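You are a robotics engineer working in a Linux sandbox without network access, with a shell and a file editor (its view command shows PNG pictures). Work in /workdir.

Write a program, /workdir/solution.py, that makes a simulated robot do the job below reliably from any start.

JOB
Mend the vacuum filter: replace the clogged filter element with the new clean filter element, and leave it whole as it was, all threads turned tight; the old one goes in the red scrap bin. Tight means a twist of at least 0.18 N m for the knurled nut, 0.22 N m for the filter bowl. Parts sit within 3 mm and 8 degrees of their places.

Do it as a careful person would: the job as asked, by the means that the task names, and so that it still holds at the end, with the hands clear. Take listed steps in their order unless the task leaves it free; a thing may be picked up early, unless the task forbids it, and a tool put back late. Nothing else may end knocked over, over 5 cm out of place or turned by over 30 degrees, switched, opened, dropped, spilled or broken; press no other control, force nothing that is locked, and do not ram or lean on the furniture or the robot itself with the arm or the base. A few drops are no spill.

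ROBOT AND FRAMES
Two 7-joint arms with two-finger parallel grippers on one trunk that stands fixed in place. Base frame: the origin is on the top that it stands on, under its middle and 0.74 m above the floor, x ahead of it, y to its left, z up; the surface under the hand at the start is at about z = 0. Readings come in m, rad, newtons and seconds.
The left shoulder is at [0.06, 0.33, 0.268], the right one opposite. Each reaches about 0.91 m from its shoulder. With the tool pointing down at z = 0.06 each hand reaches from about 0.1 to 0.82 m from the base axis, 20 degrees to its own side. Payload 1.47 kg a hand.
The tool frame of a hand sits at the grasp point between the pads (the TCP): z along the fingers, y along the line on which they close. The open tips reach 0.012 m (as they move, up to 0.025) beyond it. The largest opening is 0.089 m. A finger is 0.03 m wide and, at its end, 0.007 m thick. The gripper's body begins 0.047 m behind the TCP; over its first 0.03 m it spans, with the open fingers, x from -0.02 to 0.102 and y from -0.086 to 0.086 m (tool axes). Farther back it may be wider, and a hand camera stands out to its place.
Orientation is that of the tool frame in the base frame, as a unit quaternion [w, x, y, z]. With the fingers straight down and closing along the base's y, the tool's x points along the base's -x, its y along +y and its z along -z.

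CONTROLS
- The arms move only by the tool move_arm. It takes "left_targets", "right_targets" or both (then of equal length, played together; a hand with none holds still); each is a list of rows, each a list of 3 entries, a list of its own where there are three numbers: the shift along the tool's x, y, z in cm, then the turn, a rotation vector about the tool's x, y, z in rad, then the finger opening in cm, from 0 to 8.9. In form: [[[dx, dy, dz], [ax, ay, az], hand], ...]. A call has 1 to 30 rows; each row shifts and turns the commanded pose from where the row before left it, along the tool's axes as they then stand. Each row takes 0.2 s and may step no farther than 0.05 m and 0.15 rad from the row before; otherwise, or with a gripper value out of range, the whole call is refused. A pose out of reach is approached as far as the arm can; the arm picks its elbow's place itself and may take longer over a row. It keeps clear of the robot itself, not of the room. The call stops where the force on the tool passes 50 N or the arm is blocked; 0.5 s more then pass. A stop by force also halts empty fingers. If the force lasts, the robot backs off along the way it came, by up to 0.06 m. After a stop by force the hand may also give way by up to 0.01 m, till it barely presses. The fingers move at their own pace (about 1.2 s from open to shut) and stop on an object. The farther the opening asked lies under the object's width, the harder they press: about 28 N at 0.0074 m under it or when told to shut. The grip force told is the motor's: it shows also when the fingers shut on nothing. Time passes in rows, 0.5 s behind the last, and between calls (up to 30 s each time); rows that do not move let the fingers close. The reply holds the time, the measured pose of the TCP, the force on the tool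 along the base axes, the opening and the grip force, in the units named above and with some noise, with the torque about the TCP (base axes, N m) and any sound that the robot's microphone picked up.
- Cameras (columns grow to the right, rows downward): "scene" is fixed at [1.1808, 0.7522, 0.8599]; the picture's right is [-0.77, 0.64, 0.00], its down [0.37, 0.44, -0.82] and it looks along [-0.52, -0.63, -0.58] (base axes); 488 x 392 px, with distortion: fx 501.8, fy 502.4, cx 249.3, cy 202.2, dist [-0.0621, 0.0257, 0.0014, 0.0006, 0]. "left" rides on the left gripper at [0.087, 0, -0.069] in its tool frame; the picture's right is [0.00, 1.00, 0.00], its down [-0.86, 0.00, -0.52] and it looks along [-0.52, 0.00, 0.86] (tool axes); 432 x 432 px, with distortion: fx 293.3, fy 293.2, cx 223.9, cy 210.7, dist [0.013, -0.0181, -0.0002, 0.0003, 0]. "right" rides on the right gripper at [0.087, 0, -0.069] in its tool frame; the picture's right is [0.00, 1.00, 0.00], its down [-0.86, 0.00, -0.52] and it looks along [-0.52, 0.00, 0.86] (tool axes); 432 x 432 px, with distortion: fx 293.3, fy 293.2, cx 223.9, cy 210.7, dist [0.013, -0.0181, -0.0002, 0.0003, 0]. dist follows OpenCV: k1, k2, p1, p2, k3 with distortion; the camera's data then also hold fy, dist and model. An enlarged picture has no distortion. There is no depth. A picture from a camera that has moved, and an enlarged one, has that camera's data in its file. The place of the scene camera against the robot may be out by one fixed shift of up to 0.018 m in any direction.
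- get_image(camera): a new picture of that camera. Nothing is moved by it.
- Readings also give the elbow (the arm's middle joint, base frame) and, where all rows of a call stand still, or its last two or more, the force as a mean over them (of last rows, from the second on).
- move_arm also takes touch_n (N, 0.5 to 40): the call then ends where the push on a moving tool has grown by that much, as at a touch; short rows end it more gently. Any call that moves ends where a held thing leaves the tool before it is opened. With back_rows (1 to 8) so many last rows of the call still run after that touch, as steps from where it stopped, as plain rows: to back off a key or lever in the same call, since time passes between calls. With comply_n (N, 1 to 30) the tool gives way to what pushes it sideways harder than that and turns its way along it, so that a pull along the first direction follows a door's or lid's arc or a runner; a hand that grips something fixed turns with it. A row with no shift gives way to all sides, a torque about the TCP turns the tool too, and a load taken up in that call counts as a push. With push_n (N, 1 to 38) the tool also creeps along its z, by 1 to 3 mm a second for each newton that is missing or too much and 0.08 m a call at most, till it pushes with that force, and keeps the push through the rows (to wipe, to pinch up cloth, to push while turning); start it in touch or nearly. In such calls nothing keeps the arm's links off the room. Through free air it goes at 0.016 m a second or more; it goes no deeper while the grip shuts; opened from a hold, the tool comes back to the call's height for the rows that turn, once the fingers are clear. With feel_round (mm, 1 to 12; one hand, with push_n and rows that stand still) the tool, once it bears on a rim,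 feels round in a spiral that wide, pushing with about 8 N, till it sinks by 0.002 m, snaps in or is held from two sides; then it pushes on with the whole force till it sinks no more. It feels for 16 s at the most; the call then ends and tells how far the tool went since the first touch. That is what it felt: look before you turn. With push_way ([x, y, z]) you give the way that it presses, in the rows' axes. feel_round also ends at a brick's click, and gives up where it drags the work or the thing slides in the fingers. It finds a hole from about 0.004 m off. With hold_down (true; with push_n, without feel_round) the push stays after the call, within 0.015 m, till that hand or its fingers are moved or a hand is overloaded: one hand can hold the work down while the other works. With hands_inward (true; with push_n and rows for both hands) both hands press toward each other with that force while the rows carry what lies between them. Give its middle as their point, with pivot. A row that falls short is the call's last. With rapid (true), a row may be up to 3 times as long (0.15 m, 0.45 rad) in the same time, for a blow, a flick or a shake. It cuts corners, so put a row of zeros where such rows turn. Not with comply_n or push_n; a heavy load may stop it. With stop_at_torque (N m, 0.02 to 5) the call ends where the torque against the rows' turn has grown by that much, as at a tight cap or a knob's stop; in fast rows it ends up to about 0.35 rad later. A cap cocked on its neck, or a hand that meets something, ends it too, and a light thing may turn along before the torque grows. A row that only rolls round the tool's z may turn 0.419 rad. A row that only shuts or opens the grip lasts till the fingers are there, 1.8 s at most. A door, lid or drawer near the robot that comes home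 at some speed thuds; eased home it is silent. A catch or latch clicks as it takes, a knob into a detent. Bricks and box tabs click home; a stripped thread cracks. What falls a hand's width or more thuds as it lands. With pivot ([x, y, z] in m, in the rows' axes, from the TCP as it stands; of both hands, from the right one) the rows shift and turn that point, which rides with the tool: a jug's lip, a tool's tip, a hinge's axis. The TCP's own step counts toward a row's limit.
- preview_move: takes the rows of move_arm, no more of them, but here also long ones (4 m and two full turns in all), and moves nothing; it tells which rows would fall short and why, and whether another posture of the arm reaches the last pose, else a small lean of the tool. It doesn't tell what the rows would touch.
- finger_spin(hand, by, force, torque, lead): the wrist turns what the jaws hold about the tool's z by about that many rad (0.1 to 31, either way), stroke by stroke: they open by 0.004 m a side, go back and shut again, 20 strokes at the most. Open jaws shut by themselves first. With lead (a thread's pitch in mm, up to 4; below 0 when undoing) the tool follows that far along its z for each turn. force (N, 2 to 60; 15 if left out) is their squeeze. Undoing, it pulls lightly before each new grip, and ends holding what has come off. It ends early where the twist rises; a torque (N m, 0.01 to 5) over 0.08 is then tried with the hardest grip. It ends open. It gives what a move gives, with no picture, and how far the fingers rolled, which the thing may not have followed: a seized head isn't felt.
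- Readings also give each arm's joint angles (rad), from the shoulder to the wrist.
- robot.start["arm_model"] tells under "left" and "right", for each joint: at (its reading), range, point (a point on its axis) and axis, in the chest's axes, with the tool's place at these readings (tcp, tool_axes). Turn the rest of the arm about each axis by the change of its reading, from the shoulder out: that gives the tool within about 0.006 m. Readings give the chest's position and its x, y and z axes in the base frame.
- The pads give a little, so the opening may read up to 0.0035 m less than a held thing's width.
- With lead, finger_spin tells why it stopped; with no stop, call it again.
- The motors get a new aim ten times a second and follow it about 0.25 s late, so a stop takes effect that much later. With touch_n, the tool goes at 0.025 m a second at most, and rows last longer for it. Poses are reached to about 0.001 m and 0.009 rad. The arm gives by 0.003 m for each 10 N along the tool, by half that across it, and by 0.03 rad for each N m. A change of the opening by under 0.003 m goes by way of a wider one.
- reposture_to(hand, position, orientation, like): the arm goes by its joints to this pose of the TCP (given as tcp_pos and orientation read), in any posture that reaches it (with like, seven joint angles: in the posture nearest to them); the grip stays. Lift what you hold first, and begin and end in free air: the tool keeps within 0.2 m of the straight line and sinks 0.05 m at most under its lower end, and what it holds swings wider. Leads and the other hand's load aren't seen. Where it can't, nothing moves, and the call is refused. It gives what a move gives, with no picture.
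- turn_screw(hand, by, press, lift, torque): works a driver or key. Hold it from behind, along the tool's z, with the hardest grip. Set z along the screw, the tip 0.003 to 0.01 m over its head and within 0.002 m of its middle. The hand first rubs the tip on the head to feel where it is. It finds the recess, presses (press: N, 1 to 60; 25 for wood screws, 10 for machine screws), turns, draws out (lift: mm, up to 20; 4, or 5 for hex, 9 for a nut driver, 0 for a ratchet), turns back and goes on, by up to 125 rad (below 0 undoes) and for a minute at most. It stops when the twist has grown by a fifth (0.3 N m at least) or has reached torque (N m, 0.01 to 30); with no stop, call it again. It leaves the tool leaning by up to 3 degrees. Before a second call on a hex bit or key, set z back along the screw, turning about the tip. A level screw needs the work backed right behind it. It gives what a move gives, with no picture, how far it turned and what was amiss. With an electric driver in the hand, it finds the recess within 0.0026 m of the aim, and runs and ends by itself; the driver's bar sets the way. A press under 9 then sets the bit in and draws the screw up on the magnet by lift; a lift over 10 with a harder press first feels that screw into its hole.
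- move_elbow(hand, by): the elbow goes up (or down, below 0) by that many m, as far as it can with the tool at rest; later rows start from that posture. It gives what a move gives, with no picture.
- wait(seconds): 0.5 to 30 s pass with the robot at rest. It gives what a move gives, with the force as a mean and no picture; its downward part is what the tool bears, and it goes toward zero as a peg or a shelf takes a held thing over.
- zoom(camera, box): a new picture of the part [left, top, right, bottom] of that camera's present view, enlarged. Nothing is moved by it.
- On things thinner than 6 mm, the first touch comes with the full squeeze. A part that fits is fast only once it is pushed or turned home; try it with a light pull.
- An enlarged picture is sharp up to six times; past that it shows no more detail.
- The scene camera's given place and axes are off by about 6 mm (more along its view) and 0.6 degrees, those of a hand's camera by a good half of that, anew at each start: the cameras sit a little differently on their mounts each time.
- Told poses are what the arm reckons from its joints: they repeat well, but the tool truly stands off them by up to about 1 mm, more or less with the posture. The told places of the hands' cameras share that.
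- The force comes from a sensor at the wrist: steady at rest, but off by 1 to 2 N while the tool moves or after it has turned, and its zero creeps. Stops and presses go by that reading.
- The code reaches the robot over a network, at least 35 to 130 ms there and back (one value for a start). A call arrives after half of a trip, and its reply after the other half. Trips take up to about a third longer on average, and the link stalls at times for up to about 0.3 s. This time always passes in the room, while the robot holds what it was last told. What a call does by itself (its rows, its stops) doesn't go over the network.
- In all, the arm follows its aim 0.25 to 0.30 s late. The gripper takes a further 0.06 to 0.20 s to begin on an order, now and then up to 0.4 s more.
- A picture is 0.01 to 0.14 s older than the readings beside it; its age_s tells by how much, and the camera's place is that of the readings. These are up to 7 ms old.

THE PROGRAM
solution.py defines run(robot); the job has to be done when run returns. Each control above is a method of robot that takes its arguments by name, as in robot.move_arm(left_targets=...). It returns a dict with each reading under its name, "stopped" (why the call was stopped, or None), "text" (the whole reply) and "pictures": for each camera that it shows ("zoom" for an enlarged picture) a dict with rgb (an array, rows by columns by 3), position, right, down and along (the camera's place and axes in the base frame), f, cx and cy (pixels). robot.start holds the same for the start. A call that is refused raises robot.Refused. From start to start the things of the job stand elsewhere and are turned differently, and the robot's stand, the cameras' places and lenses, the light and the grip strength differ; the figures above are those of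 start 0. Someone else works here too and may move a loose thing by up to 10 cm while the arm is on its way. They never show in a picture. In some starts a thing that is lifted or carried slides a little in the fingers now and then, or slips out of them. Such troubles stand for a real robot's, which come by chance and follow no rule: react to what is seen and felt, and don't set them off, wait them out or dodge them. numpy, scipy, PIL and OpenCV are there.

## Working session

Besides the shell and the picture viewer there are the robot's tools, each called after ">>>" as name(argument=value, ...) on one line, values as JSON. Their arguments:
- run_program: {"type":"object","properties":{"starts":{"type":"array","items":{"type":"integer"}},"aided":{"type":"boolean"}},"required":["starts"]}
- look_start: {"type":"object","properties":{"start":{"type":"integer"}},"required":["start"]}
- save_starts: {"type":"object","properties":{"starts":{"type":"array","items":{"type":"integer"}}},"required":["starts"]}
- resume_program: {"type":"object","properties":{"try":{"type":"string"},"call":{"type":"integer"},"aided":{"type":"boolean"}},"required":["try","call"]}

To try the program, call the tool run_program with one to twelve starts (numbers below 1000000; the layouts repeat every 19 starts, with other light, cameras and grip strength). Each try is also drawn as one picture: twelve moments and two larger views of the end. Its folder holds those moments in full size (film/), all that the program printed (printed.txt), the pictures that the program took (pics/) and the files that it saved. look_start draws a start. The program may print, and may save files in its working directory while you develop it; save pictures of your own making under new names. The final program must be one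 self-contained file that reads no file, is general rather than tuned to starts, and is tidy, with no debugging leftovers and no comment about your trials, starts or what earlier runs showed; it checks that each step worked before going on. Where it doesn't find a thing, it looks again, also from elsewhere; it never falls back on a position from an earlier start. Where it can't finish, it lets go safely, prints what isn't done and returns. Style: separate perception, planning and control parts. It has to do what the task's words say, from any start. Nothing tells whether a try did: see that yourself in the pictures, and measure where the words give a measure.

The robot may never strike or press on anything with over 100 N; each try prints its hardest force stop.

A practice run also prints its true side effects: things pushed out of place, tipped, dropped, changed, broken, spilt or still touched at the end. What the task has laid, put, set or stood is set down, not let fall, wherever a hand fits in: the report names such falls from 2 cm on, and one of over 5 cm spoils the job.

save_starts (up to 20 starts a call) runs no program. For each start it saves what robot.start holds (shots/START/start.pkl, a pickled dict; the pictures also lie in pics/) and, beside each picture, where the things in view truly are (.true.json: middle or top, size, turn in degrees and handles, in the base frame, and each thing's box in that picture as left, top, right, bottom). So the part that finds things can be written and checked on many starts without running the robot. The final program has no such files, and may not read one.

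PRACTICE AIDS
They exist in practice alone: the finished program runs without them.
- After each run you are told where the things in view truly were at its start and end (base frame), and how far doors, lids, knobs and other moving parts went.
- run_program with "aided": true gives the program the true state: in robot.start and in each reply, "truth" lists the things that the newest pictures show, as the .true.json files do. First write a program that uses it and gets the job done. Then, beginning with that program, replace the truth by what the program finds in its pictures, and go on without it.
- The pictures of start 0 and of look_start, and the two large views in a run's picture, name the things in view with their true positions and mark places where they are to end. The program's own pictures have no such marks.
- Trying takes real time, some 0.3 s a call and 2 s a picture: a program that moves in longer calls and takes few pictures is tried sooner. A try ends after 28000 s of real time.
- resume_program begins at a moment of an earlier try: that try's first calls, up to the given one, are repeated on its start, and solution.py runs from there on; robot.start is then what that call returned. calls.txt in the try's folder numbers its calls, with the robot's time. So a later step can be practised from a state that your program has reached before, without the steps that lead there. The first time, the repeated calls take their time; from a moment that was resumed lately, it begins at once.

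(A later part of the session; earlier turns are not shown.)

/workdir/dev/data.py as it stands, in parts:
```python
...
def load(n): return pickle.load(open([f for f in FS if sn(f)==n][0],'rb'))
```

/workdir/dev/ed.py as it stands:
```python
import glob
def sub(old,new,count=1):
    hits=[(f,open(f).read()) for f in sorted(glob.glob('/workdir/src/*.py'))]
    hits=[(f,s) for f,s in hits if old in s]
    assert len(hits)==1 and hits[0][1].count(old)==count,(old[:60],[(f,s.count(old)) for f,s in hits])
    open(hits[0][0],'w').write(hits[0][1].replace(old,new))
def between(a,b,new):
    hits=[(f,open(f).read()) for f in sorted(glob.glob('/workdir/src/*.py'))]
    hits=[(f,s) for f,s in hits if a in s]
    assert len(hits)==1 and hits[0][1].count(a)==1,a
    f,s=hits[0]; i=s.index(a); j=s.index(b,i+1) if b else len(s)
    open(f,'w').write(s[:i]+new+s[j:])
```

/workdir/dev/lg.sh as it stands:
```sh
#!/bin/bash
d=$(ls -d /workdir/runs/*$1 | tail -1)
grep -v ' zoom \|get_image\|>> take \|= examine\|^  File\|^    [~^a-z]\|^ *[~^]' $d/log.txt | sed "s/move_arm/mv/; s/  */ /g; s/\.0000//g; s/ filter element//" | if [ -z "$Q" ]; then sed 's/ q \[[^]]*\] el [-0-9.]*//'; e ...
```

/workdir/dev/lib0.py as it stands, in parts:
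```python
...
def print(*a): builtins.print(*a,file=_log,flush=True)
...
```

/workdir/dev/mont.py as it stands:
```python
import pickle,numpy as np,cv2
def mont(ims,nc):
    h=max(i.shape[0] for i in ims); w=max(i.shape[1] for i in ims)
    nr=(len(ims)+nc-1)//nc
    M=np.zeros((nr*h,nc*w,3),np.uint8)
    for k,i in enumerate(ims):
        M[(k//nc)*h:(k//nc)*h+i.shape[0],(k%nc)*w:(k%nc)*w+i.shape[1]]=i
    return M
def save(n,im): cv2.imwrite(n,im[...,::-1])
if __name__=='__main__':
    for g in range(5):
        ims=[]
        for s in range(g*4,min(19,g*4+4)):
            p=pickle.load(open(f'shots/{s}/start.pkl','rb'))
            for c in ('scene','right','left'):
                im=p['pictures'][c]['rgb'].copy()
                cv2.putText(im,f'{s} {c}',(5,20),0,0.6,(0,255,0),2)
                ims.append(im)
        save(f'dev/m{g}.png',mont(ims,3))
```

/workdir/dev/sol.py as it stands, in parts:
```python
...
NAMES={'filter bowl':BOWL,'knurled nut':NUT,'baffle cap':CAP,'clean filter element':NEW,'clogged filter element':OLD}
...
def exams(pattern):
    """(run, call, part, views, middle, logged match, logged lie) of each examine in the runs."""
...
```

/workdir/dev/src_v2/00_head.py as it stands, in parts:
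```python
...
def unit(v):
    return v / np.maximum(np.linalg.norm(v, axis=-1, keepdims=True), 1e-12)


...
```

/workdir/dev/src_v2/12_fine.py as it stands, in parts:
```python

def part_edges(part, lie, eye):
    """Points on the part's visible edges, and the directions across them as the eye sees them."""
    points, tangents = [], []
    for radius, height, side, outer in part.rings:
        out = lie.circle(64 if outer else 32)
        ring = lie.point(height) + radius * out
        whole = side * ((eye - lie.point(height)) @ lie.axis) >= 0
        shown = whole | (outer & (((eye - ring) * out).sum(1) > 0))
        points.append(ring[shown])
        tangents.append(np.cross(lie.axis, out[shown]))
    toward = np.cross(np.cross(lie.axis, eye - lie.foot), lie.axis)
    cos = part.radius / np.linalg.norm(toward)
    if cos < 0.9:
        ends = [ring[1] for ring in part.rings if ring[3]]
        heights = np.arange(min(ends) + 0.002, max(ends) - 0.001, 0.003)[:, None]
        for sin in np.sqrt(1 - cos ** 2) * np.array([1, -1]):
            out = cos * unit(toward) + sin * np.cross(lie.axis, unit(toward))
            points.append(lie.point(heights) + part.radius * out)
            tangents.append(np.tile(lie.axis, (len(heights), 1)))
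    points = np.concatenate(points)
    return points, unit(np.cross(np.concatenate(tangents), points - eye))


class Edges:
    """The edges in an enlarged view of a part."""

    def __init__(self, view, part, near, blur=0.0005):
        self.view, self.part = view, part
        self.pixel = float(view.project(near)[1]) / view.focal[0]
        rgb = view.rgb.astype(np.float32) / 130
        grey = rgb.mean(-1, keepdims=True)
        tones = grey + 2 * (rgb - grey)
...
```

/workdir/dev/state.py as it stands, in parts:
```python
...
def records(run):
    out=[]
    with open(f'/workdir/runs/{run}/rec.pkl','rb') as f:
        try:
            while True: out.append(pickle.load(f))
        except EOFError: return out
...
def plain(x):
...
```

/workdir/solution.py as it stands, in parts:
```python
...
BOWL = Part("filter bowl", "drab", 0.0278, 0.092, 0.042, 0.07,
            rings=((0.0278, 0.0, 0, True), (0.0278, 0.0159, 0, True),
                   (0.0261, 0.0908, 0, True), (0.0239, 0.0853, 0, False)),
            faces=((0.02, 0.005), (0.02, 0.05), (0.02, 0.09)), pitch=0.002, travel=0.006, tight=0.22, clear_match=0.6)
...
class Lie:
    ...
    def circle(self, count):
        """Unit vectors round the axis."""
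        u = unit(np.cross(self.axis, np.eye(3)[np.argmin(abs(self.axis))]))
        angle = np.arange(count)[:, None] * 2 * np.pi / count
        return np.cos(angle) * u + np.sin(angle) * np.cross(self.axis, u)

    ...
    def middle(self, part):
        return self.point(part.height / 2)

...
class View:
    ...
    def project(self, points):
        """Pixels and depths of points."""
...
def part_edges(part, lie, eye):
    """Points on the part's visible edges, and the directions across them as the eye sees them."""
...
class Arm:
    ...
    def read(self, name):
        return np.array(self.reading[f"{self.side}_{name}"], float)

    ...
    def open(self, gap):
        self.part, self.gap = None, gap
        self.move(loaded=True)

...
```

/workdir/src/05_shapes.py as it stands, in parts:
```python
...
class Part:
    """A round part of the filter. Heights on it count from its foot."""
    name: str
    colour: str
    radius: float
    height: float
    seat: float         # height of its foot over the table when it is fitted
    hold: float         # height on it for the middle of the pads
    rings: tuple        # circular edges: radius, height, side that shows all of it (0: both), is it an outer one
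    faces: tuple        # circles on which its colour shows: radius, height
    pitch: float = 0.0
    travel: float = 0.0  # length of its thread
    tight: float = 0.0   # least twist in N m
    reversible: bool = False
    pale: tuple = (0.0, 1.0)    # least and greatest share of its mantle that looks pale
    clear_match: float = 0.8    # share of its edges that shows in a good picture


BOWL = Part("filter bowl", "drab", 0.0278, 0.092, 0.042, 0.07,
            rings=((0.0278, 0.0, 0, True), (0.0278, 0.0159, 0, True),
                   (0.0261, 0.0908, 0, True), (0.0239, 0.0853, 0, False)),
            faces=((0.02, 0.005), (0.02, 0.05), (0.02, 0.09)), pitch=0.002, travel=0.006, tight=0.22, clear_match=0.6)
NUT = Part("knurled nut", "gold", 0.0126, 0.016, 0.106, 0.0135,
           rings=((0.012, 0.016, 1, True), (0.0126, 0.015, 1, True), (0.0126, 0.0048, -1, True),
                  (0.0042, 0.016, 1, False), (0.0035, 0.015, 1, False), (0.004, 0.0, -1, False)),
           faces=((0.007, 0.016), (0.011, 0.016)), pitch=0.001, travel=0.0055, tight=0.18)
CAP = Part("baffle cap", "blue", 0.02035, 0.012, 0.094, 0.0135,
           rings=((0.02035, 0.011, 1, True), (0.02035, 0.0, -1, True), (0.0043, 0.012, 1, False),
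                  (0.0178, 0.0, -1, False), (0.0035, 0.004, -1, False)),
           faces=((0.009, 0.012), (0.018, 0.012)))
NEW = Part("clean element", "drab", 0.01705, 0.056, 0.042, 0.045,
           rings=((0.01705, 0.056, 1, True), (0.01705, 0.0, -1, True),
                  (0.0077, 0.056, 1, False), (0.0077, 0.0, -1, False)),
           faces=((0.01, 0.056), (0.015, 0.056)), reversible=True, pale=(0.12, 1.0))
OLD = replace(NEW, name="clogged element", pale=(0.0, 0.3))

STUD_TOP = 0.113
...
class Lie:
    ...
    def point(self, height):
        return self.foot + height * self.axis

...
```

View /workdir/dev/m.png

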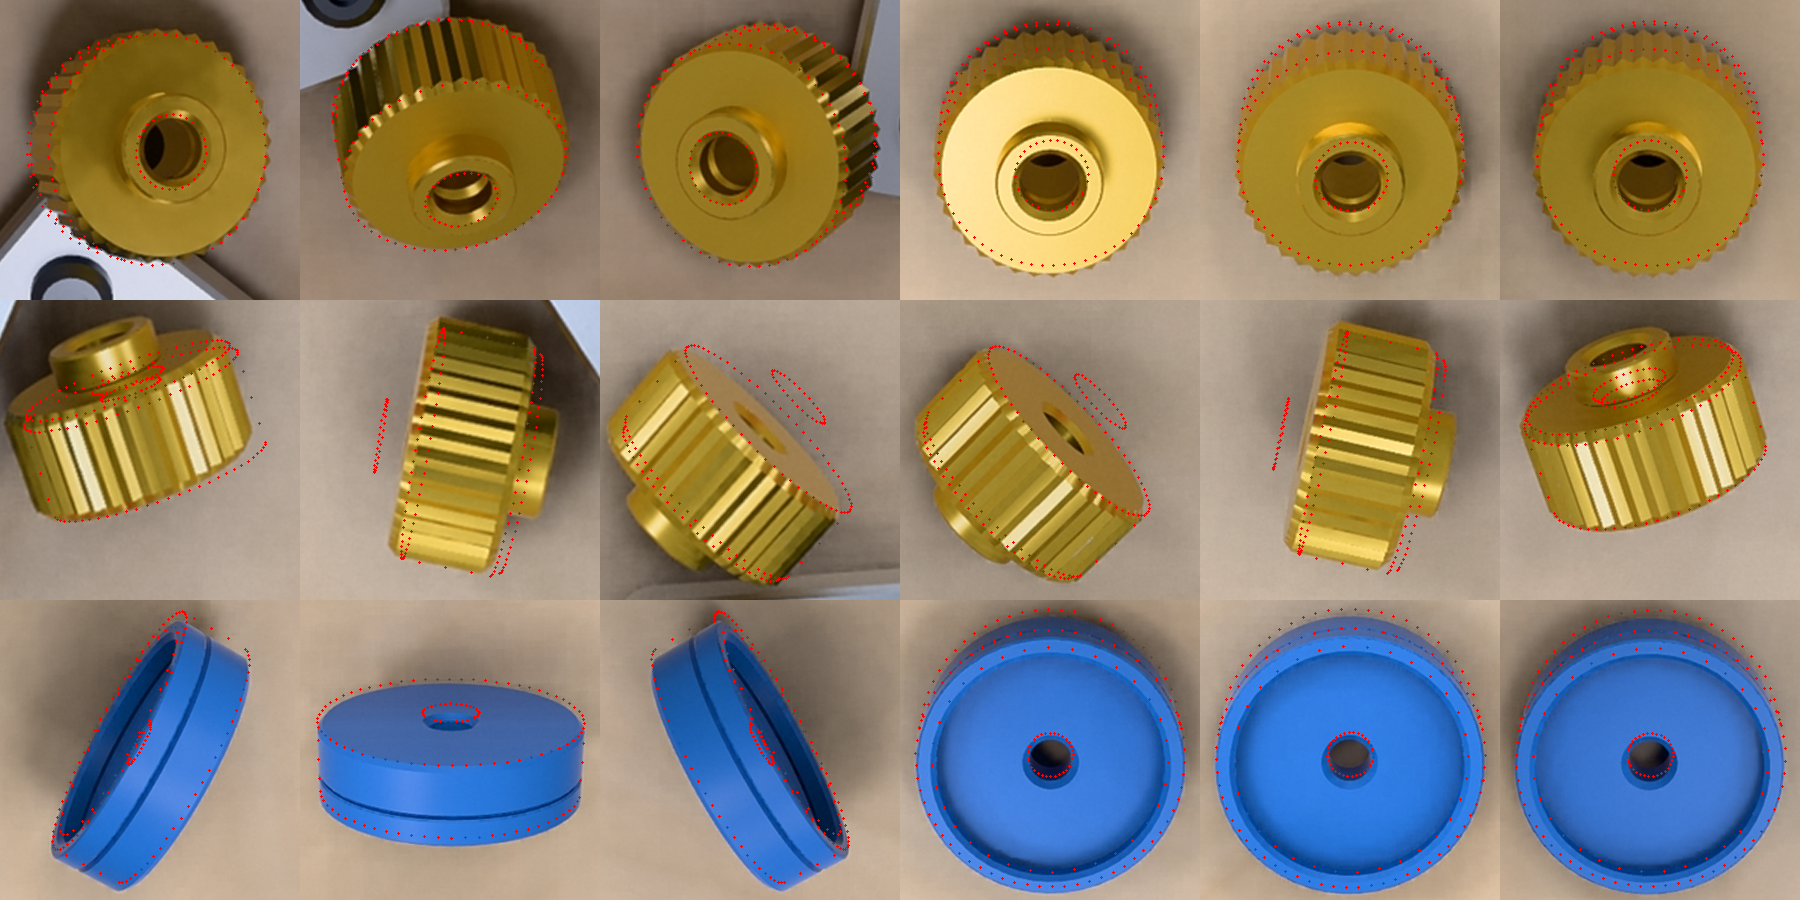

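```bash
cd /workdir/dev; cat > fits.py <<'E'
"""fits.py RUN...: replay a run, dump the arguments and results of all fit_* calls to RUN/fits.pkl"""
import sys,os,types,tempfile,pickle
from state import *
def one(run):
    R=records(run)
    class Fake:
        class Refused(Exception): pass
        start=R[0][3]; n=0
        def __getattr__(s,name):
            def f(**k):
                s.n+=1
                if s.n>=len(R) or R[s.n][1]!=name: raise Stop
                if isinstance(R[s.n][3],str): raise Fake.Refused(R[s.n][3])
                return R[s.n][3]
            return f
    os.chdir(tempfile.mkdtemp()); m=types.ModuleType('sol'); sys.modules['sol']=m; G=m.__dict__; G['print']=lambda *a,**k:None
    exec(open(f'/workdir/runs/{run}/solution.py').read(),G); out=[]; fake=Fake()
    def hook(name):
        f=G[name]
        def g(*a): r=f(*a); out.append((fake.n,name,plain(list(a)),plain(list(r)))); return r
        G[name]=g
    for n in list(G):
        if n.startswith('fit_'): hook(n)
    try: G['run'](fake)
    except Stop: pass
    pickle.dump(out,open(f'/workdir/runs/{run}/fits.pkl','wb')); return run,len(out)
if __name__=='__main__':
    from multiprocessing import Pool
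    print(Pool(4).map(one,[os.path.basename(r) for r in sys.argv[1:]],1))
E
cat >> sol.py <<'E'
def revive(x):
    if isinstance(x,list): return [revive(i) for i in x]
    if not isinstance(x,tuple): return x
    if x[0]=='@part': return {p.name:p for p in NAMES.values()}[x[1]]
    if x[0]=='@tuple': return tuple(revive(i) for i in x[1])
    o=object.__new__(getattr(S,x[1])); o.__dict__.update({k:revive(v) for k,v in x[3].items()}); return o
def fits(pattern):
    return [(f.split('/')[-2],n,name,revive(a),revive(r)) for f in sorted(glob.glob(f'/workdir/runs/{pattern}/fits.pkl')) for n,name,a,r in pickle.load(open(f,'rb'))]
def crop(v,p,lie,size=400,text=''):
    c,d=v.project(lie.middle(p)); h=(np.hypot(p.radius,p.height/2)+.002)*v.focal[0]/d; k=size/(2*h)
    im=cv2.warpAffine(v.rgb,np.array([[k,0,size/2-k*c[0]],[0,k,size/2-k*c[1]]]),(size,size),flags=cv2.INTER_CUBIC)
    for u,w in (v.project(part_edges(p,lie,v.eye)[0])[0]-c)*k+size/2: cv2.circle(im,(int(round(u)),int(round(w))),1,(255,0,0),-1)
    cv2.putText(im,text,(2,12),0,.45,(0,255,0)); return im
E
nproc; time python3 fits.py ../runs/027*; cat > t17.py <<'E'
from sol import *
F=fits('027_start19[15]')
ims=[]
for kind in ('fit_on_stud','fit_held','fit_near','fit_anyhow'):
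    for f in [f for f in F if f[2]==kind and f[3][1] is BOWL][:2]:
        for v in (f[3][0] if kind=='fit_anyhow' else [f[3][0]]): ims.append(crop(v,BOWL,f[4][1],400,f'{kind} {f[4][0]:.2f}'))
for e in exams('026_start100'):
    if e[2] is BOWL and e[5]>0.5: ims+=[crop(v,BOWL,e[6],400) for v in e[3]]; break
save('m.png',mont(ims,4))
E
python3 t17.py
```

```text
2
Still running in the background as job /tmp/bash_jobs.1000/9ce8928d81e0 (pid 5528).
```

View /workdir/dev/m.png

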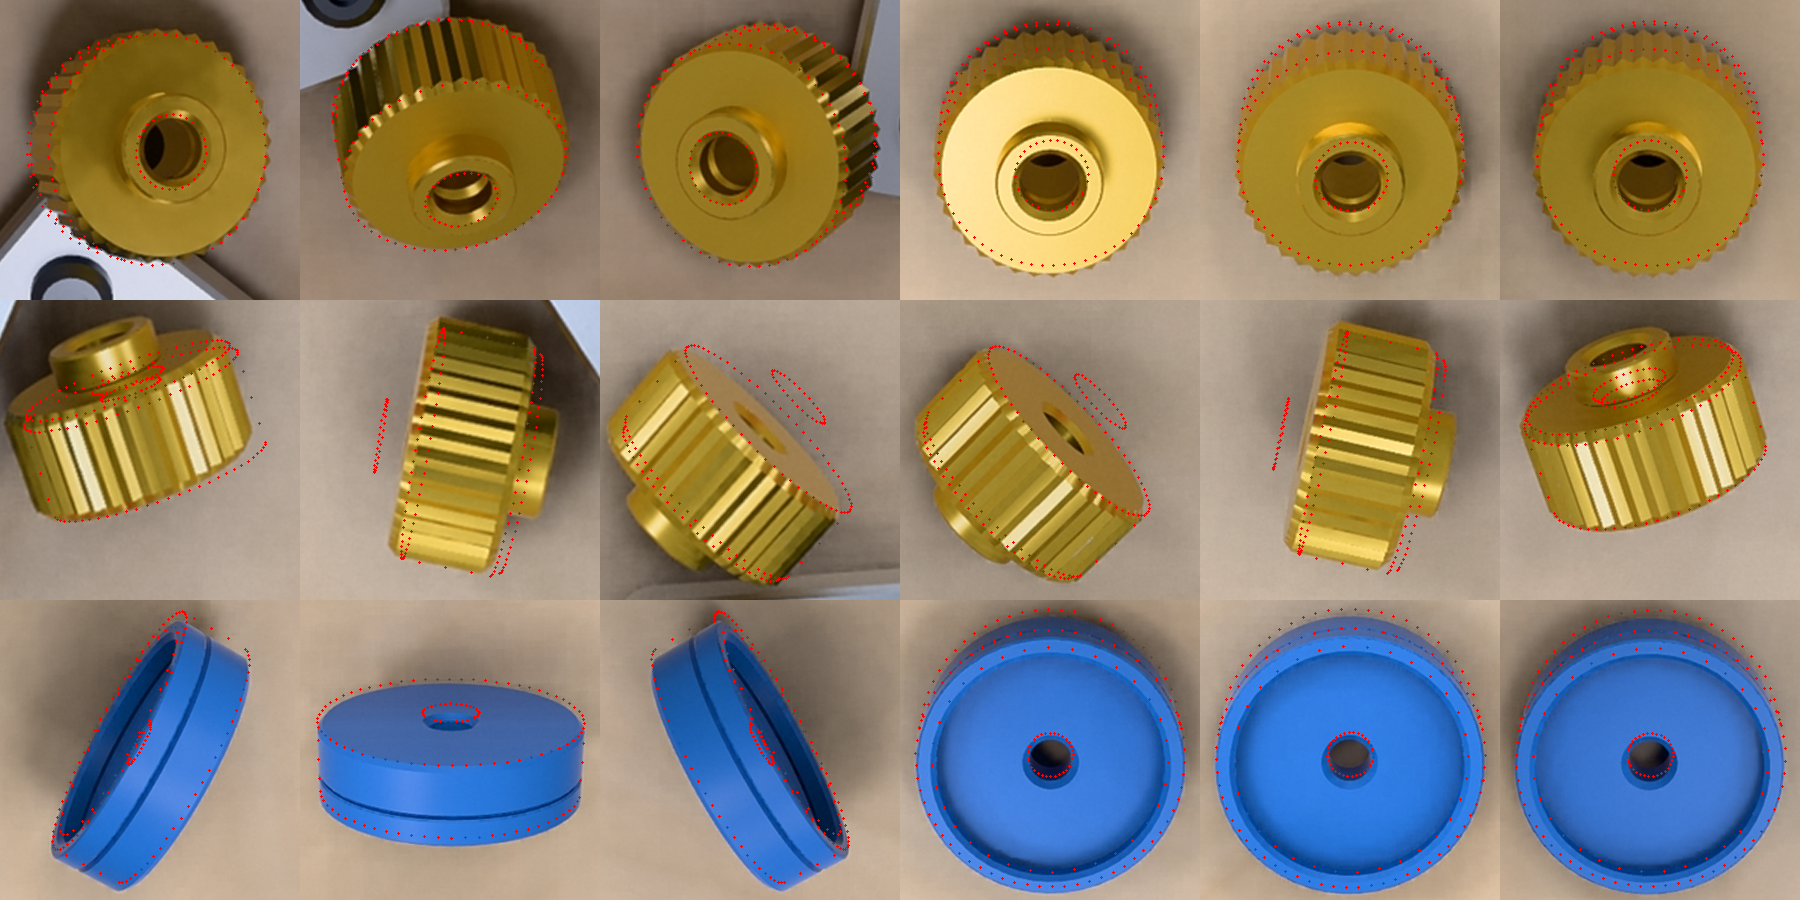

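```bash
cd /workdir; ls -la runs/027*/fits.pkl; ps aux --sort=-%cpu | head -6; free -m; df -h /workdir | tail -1; du -sh runs
```

```text
-rw-r--r-- 1 agent agent 35864210 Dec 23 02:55 runs/027_start190/fits.pkl
-rw-r--r-- 1 agent agent 42589665 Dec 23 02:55 runs/027_start191/fits.pkl
-rw-r--r-- 1 agent agent 44084374 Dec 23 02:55 runs/027_start192/fits.pkl
-rw-r--r-- 1 agent agent 45577315 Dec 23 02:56 runs/027_start196/fits.pkl
-rw-r--r-- 1 agent agent 44083910 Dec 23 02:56 runs/027_start199/fits.pkl
-rw-r--r-- 1 agent agent 47072727 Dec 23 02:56 runs/027_start201/fits.pkl
-rw-r--r-- 1 agent agent 47818656 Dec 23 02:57 runs/027_start208/fits.pkl
USER       PID %CPU %MEM    VSZ   RSS TTY      STAT START   TIME COMMAND
               total        used        free      shared  buff/cache   available
Mem:            3984        1316        2660          13         236        2667
Swap:              0           0           0
/dev/vda        252G  4.6G   77G   6% /
2.6G	runs
```

```bash
cd /workdir; kill -- -$(cat /tmp/bash_jobs.1000/9ce8928d81e0/pid); W=200 dev/lg.sh 027_start195 | awk '/slipped/{f=NR} {a[NR]=$0} END{for(i=f-8;i<f+75;i++) print a[i]}' | grep -v ' mv \| move_elbow ' ; cd dev; sed -i 's/027_start19\[15\]/027_start19[12]/' t17.py; export OMP_NUM_THREADS=1 OPENBLAS_NUM_THREADS=1; time python3 t17.py
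```

```text
 = fit_near [filter bowl] [0.7481,Lie[ 342.7 -240.1 -0. ][-0. 0. 1.]] 0.2s
 = grip Lie[ 0.2 -0. 83. ][ 0. -0. -1.]
>> put_on []
 = reachable [[0.0250,Pose[390.7 -70.1 131. ],3.07,0.00]] [0.0250,Pose[390.7 -70.1 131. ],3.07,0.00] 0.0s
!! put_on Lost('the filter bowl slipped out of the fingers')
>> locate [filter bowl]
 = suspects [[.,.,.]] [[ 0.3905 -0.0701 0.098 ],[ 0.5975 -0.1578 0.05 ],[ 0.2295 -0.3098 0.05 ],[ 0.2215 -0.3418 0.03 ]] 0.7s
>> examine [filter bowl,[ 0.3905 -0.0701 0.098 ]]
 = fit_anyhow [filter bowl] [0.2057,Lie[388.3 -58.7 0. ][0. 0. 1.]] 143.5s
>> examine [filter bowl,[ 0.5975 -0.1578 0.05 ]]
 = fit_anyhow [filter bowl] [0.1906,Lie[ 627.8 -131.6 0. ][0. 0. 1.]] 100.1s
>> examine [filter bowl,[ 0.2295 -0.3098 0.05 ]]
 = fit_anyhow [filter bowl] [0.5262,Lie[ 233.1 -359.7 27.8][-0.72 0.69 -0. ]] 101.2s
>> examine [filter bowl,[ 0.2215 -0.3418 0.03 ]]
 = fit_anyhow [filter bowl] [0.5412,Lie[ 232.8 -359.8 27.8][-0.72 0.69 -0. ]] 42.3s
>> install [filter bowl]
>> fetch [filter bowl,right,0]
>> pick_up [filter bowl,right,0]
 = reachable [[-0.0202,Pose[ 209.3 -337.3 42.1],2.38,0.50]] [-0.0202,Pose[ 209.3 -337.3 42.1],2.38,0.50] 0.5s
 = reachable [[-0.0202,Pose[ 209.3 -337.3 42.1],2.38,0.50]] [-0.0202,Pose[ 209.3 -337.3 42.1],2.38,0.50] 0.4s
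 = fit_near [filter bowl] [0.5034,Lie[ 233. -360.2 27.8][-0.72 0.69 -0. ]] 0.1s
 = fit_near [filter bowl] [0.5010,Lie[ 232.7 -360. 27.8][-0.72 0.69 -0. ]] 0.1s
 = grip Lie[-35.4 0. -3. ][ 0.88 -0. 0.48]
>> put_aside [right]
 = reachable [[0.1618,Pose[ 427.3 -243.2 42.2],0.23,0.50]] [0.1618,Pose[ 427.3 -243.2 42.2],0.23,0.50] 0.0s
 = fit_held [filter bowl] [0.5421,Lie[ 397.1 -251.3 125.9][0.97 0.23 0.01]] 0.3s
 = grip Lie[-35.2 0. -2.2][ 0.88 -0. 0.48]
>> set_down [Pose[ 427.3 -243.2 42.2],0.23,0.50,0.0746]
>> look_again [filter bowl,[ 0.4413 -0.2408 0.0278]]
>> locate [filter bowl,[[ 0.4413 -0.2408 0.0278]]]
>> examine [filter bowl,[ 0.4413 -0.2408 0.0278]]
 = fit_anyhow [filter bowl] [0.5959,Lie[ 396.4 -246.5 27.8][0.97 0.23 0. ]] 51.5s
>> pick_up [filter bowl,right,0]
 = reachable [[-0.0007,Pose[ 453.5 -232.8 42.7],0.23,-0.45]] [-0.0007,Pose[ 453.5 -232.8 42.7],0.23,-0.45] 0.0s
 = fit_near [filter bowl] [0.6582,Lie[ 395.4 -246.7 27.8][0.97 0.23 0. ]] 0.2s
 = fit_near [filter bowl] [0.8117,Lie[ 395.9 -246.1 27.8][0.97 0.23 0. ]] 0.1s
 = grip Lie[-46.7 0. 39.2][ 0.9 -0. -0.43]sed: can't read t17.py: No such file or directory
python3.13: can't open file '/workdir/dev/t17.py': [Errno 2] No such file or directory

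real	0m0.028s
user	0m0.016s
sys	0m0.011s
```

View /workdir/dev/m.png

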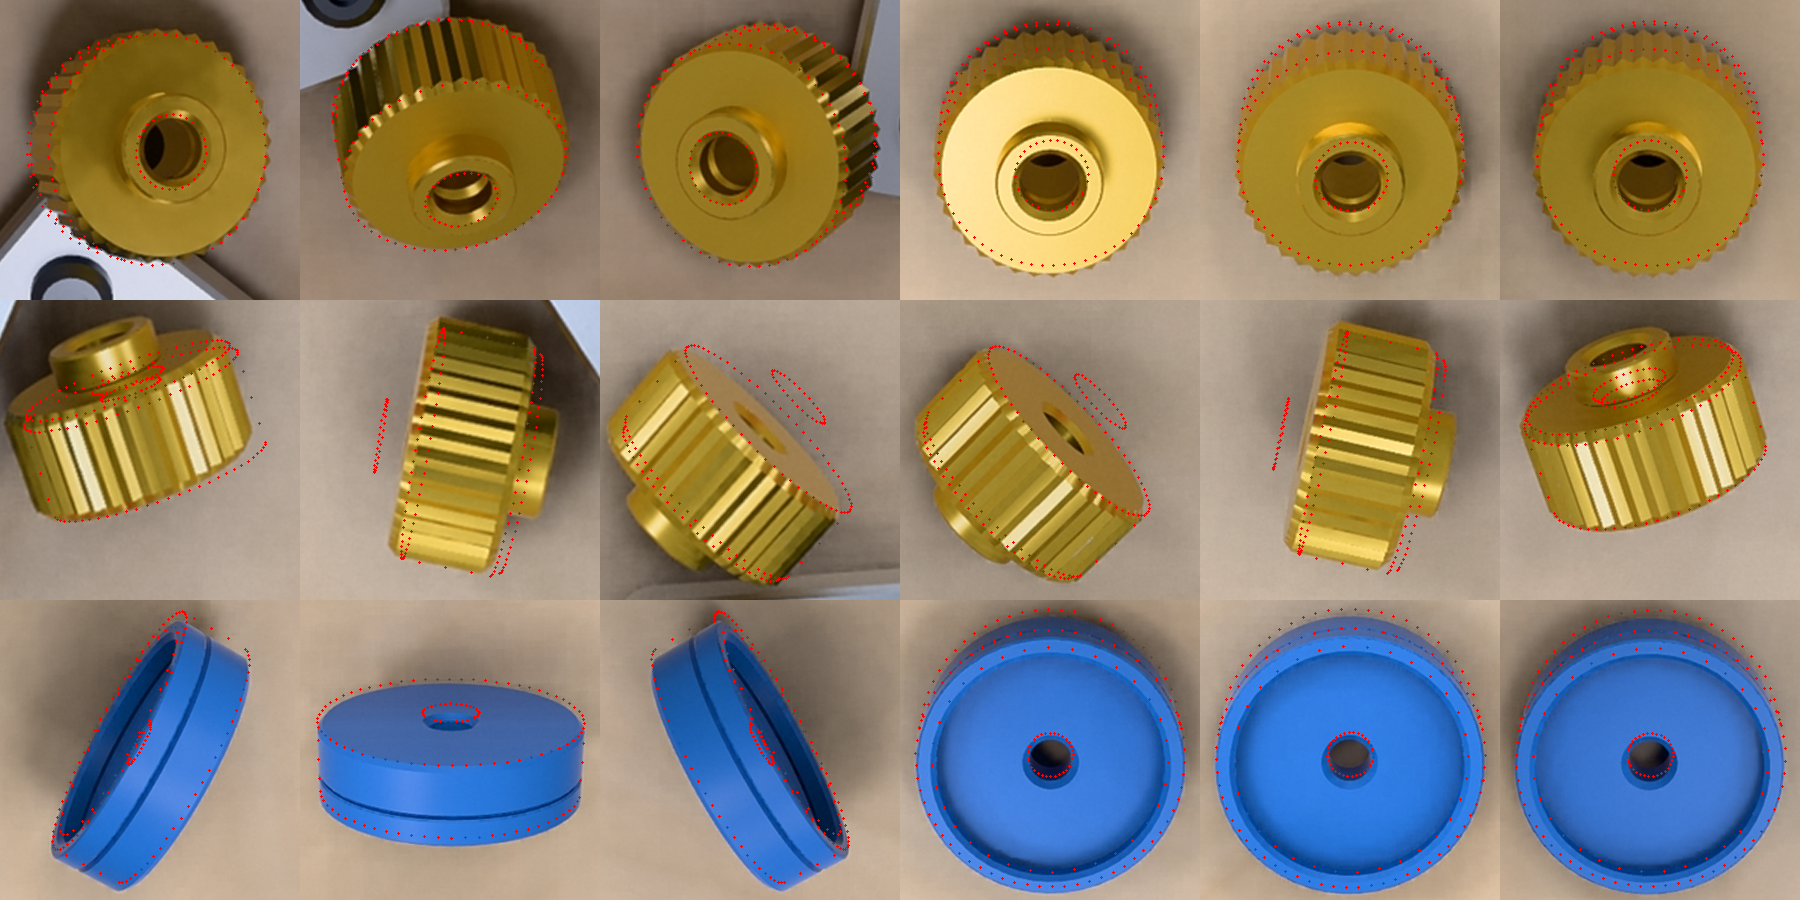

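```bash
cd /workdir/dev; cat > e2.py <<'E'
from ed import *
sub('''    rings: tuple        # circular edges: radius, height, side that shows all of it (0: both), is it an outer one
''','''    tubes: tuple        # its body: inner radius, outer radius, lower end, upper end
    rings: tuple        # its circular edges: radius, height
''')
between('BOWL = Part(','OLD = replace','''BOWL = Part("filter bowl", "drab", 0.0278, 0.092, 0.042, 0.07,
            tubes=((0.0278, 0.0278, 0.0, 0.0908),),
            rings=((0.0278, 0.0), (0.0278, 0.0159), (0.0261, 0.0908), (0.0239, 0.0853)),
            faces=((0.02, 0.005), (0.02, 0.05), (0.02, 0.09)), pitch=0.002, travel=0.006, tight=0.22, clear_match=0.6)
NUT = Part("knurled nut", "gold", 0.0126, 0.016, 0.106, 0.0135,
           tubes=((0.004, 0.0126, 0.0048, 0.015), (0.004, 0.012, 0.004, 0.016), (0.004, 0.0055, 0.0, 0.005)),
           rings=((0.012, 0.016), (0.0126, 0.015), (0.0126, 0.0048), (0.0042, 0.016), (0.0035, 0.015),
                  (0.0118, 0.004), (0.0055, 0.0), (0.004, 0.0)),
           faces=((0.007, 0.016), (0.011, 0.016), (0.005, 0.001)), pitch=0.001, travel=0.0055, tight=0.18)
CAP = Part("baffle cap", "blue", 0.02035, 0.012, 0.094, 0.0135,
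           tubes=((0.0178, 0.02035, 0.0, 0.011), (0.004, 0.019, 0.004, 0.0115)),
           rings=((0.02035, 0.011), (0.02035, 0.0), (0.0043, 0.012), (0.02035, 0.004), (0.0178, 0.0), (0.004, 0.004)),
           faces=((0.009, 0.012), (0.018, 0.012)))
NEW = Part("clean element", "drab", 0.01705, 0.056, 0.042, 0.045,
           tubes=((0.0077, 0.01705, 0.0, 0.056),),
           rings=((0.01705, 0.056), (0.01705, 0.0), (0.0077, 0.056), (0.0077, 0.0)),
           faces=((0.01, 0.056), (0.015, 0.056)), reversible=True, pale=(0.12, 1.0))
''')
between('def part_edges(','class Edges','''def in_sight(part, lie, points, eye):
    """Whether the way from each point to the eye misses the part's own body."""
    rays = (points - lie.foot)[:, None] + np.geomspace(0.0008, 0.04, 14)[:, None] * unit(eye - points)[:, None]
    height = rays @ lie.axis
    radius = np.sqrt(abs((rays ** 2).sum(-1) - height ** 2))
    depths = [np.min([radius - inner, outer - radius, height - low, high - height], 0) for inner, outer, low, high in part.tubes]
    return np.max(depths, (0, 2)) < 0.0002


def part_edges(part, lie, eye):
    """Points on the part's visible edges, and the directions across them as the eye sees them."""
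    circle = lie.circle(64)
    along = np.cross(lie.axis, circle)
    points, tangents = [], []
    for radius, height in part.rings:
        every = 1 if radius > part.radius / 2 else 2
        points.append(lie.point(height) + radius * circle[::every])
        tangents.append(along[::every])
    toward = eye - lie.point((eye - lie.foot) @ lie.axis)
    for _, radius, low, high in part.tubes:
        cos = radius / np.linalg.norm(toward)
        heights = np.arange(low + 0.002, high - 0.001, 0.003)[:, None]
        for side in (1, -1) * int(cos < 0.9):
            out = cos * unit(toward) + side * np.sqrt(1 - cos ** 2) * np.cross(lie.axis, unit(toward))
            points.append(lie.point(heights) + radius * out)
            tangents.append(np.tile(lie.axis, (len(heights), 1)))
    points, tangents = np.concatenate(points), np.concatenate(tangents)
    shown = in_sight(part, lie, points, eye)
    return points[shown], unit(np.cross(tangents[shown], points[shown] - eye))


''')
E
python3 e2.py; sed -i '1i import os; os.environ["OMP_NUM_THREADS"]=os.environ["OPENBLAS_NUM_THREADS"]="1"' sol.py fits.py state.py
cat > t17.py <<'E'
from sol import *
F=fits('027_start191')
ims=[]
for kind in ('fit_on_stud','fit_held','fit_near'):
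    for f in [f for f in F if f[2]==kind and f[3][1] is BOWL][:1]:
        ims.append(crop(f[3][0],BOWL,f[4][1],450,f'{kind} {f[4][0]:.2f}'))
for e in exams('027_start195'):
    if e[2] is BOWL and e[5]>0.55: ims+=[crop(v,BOWL,e[6],450) for v in e[3]]; break
save('m.png',mont(ims,3))
E
python3 t17.py
```

```text
(no output)
```

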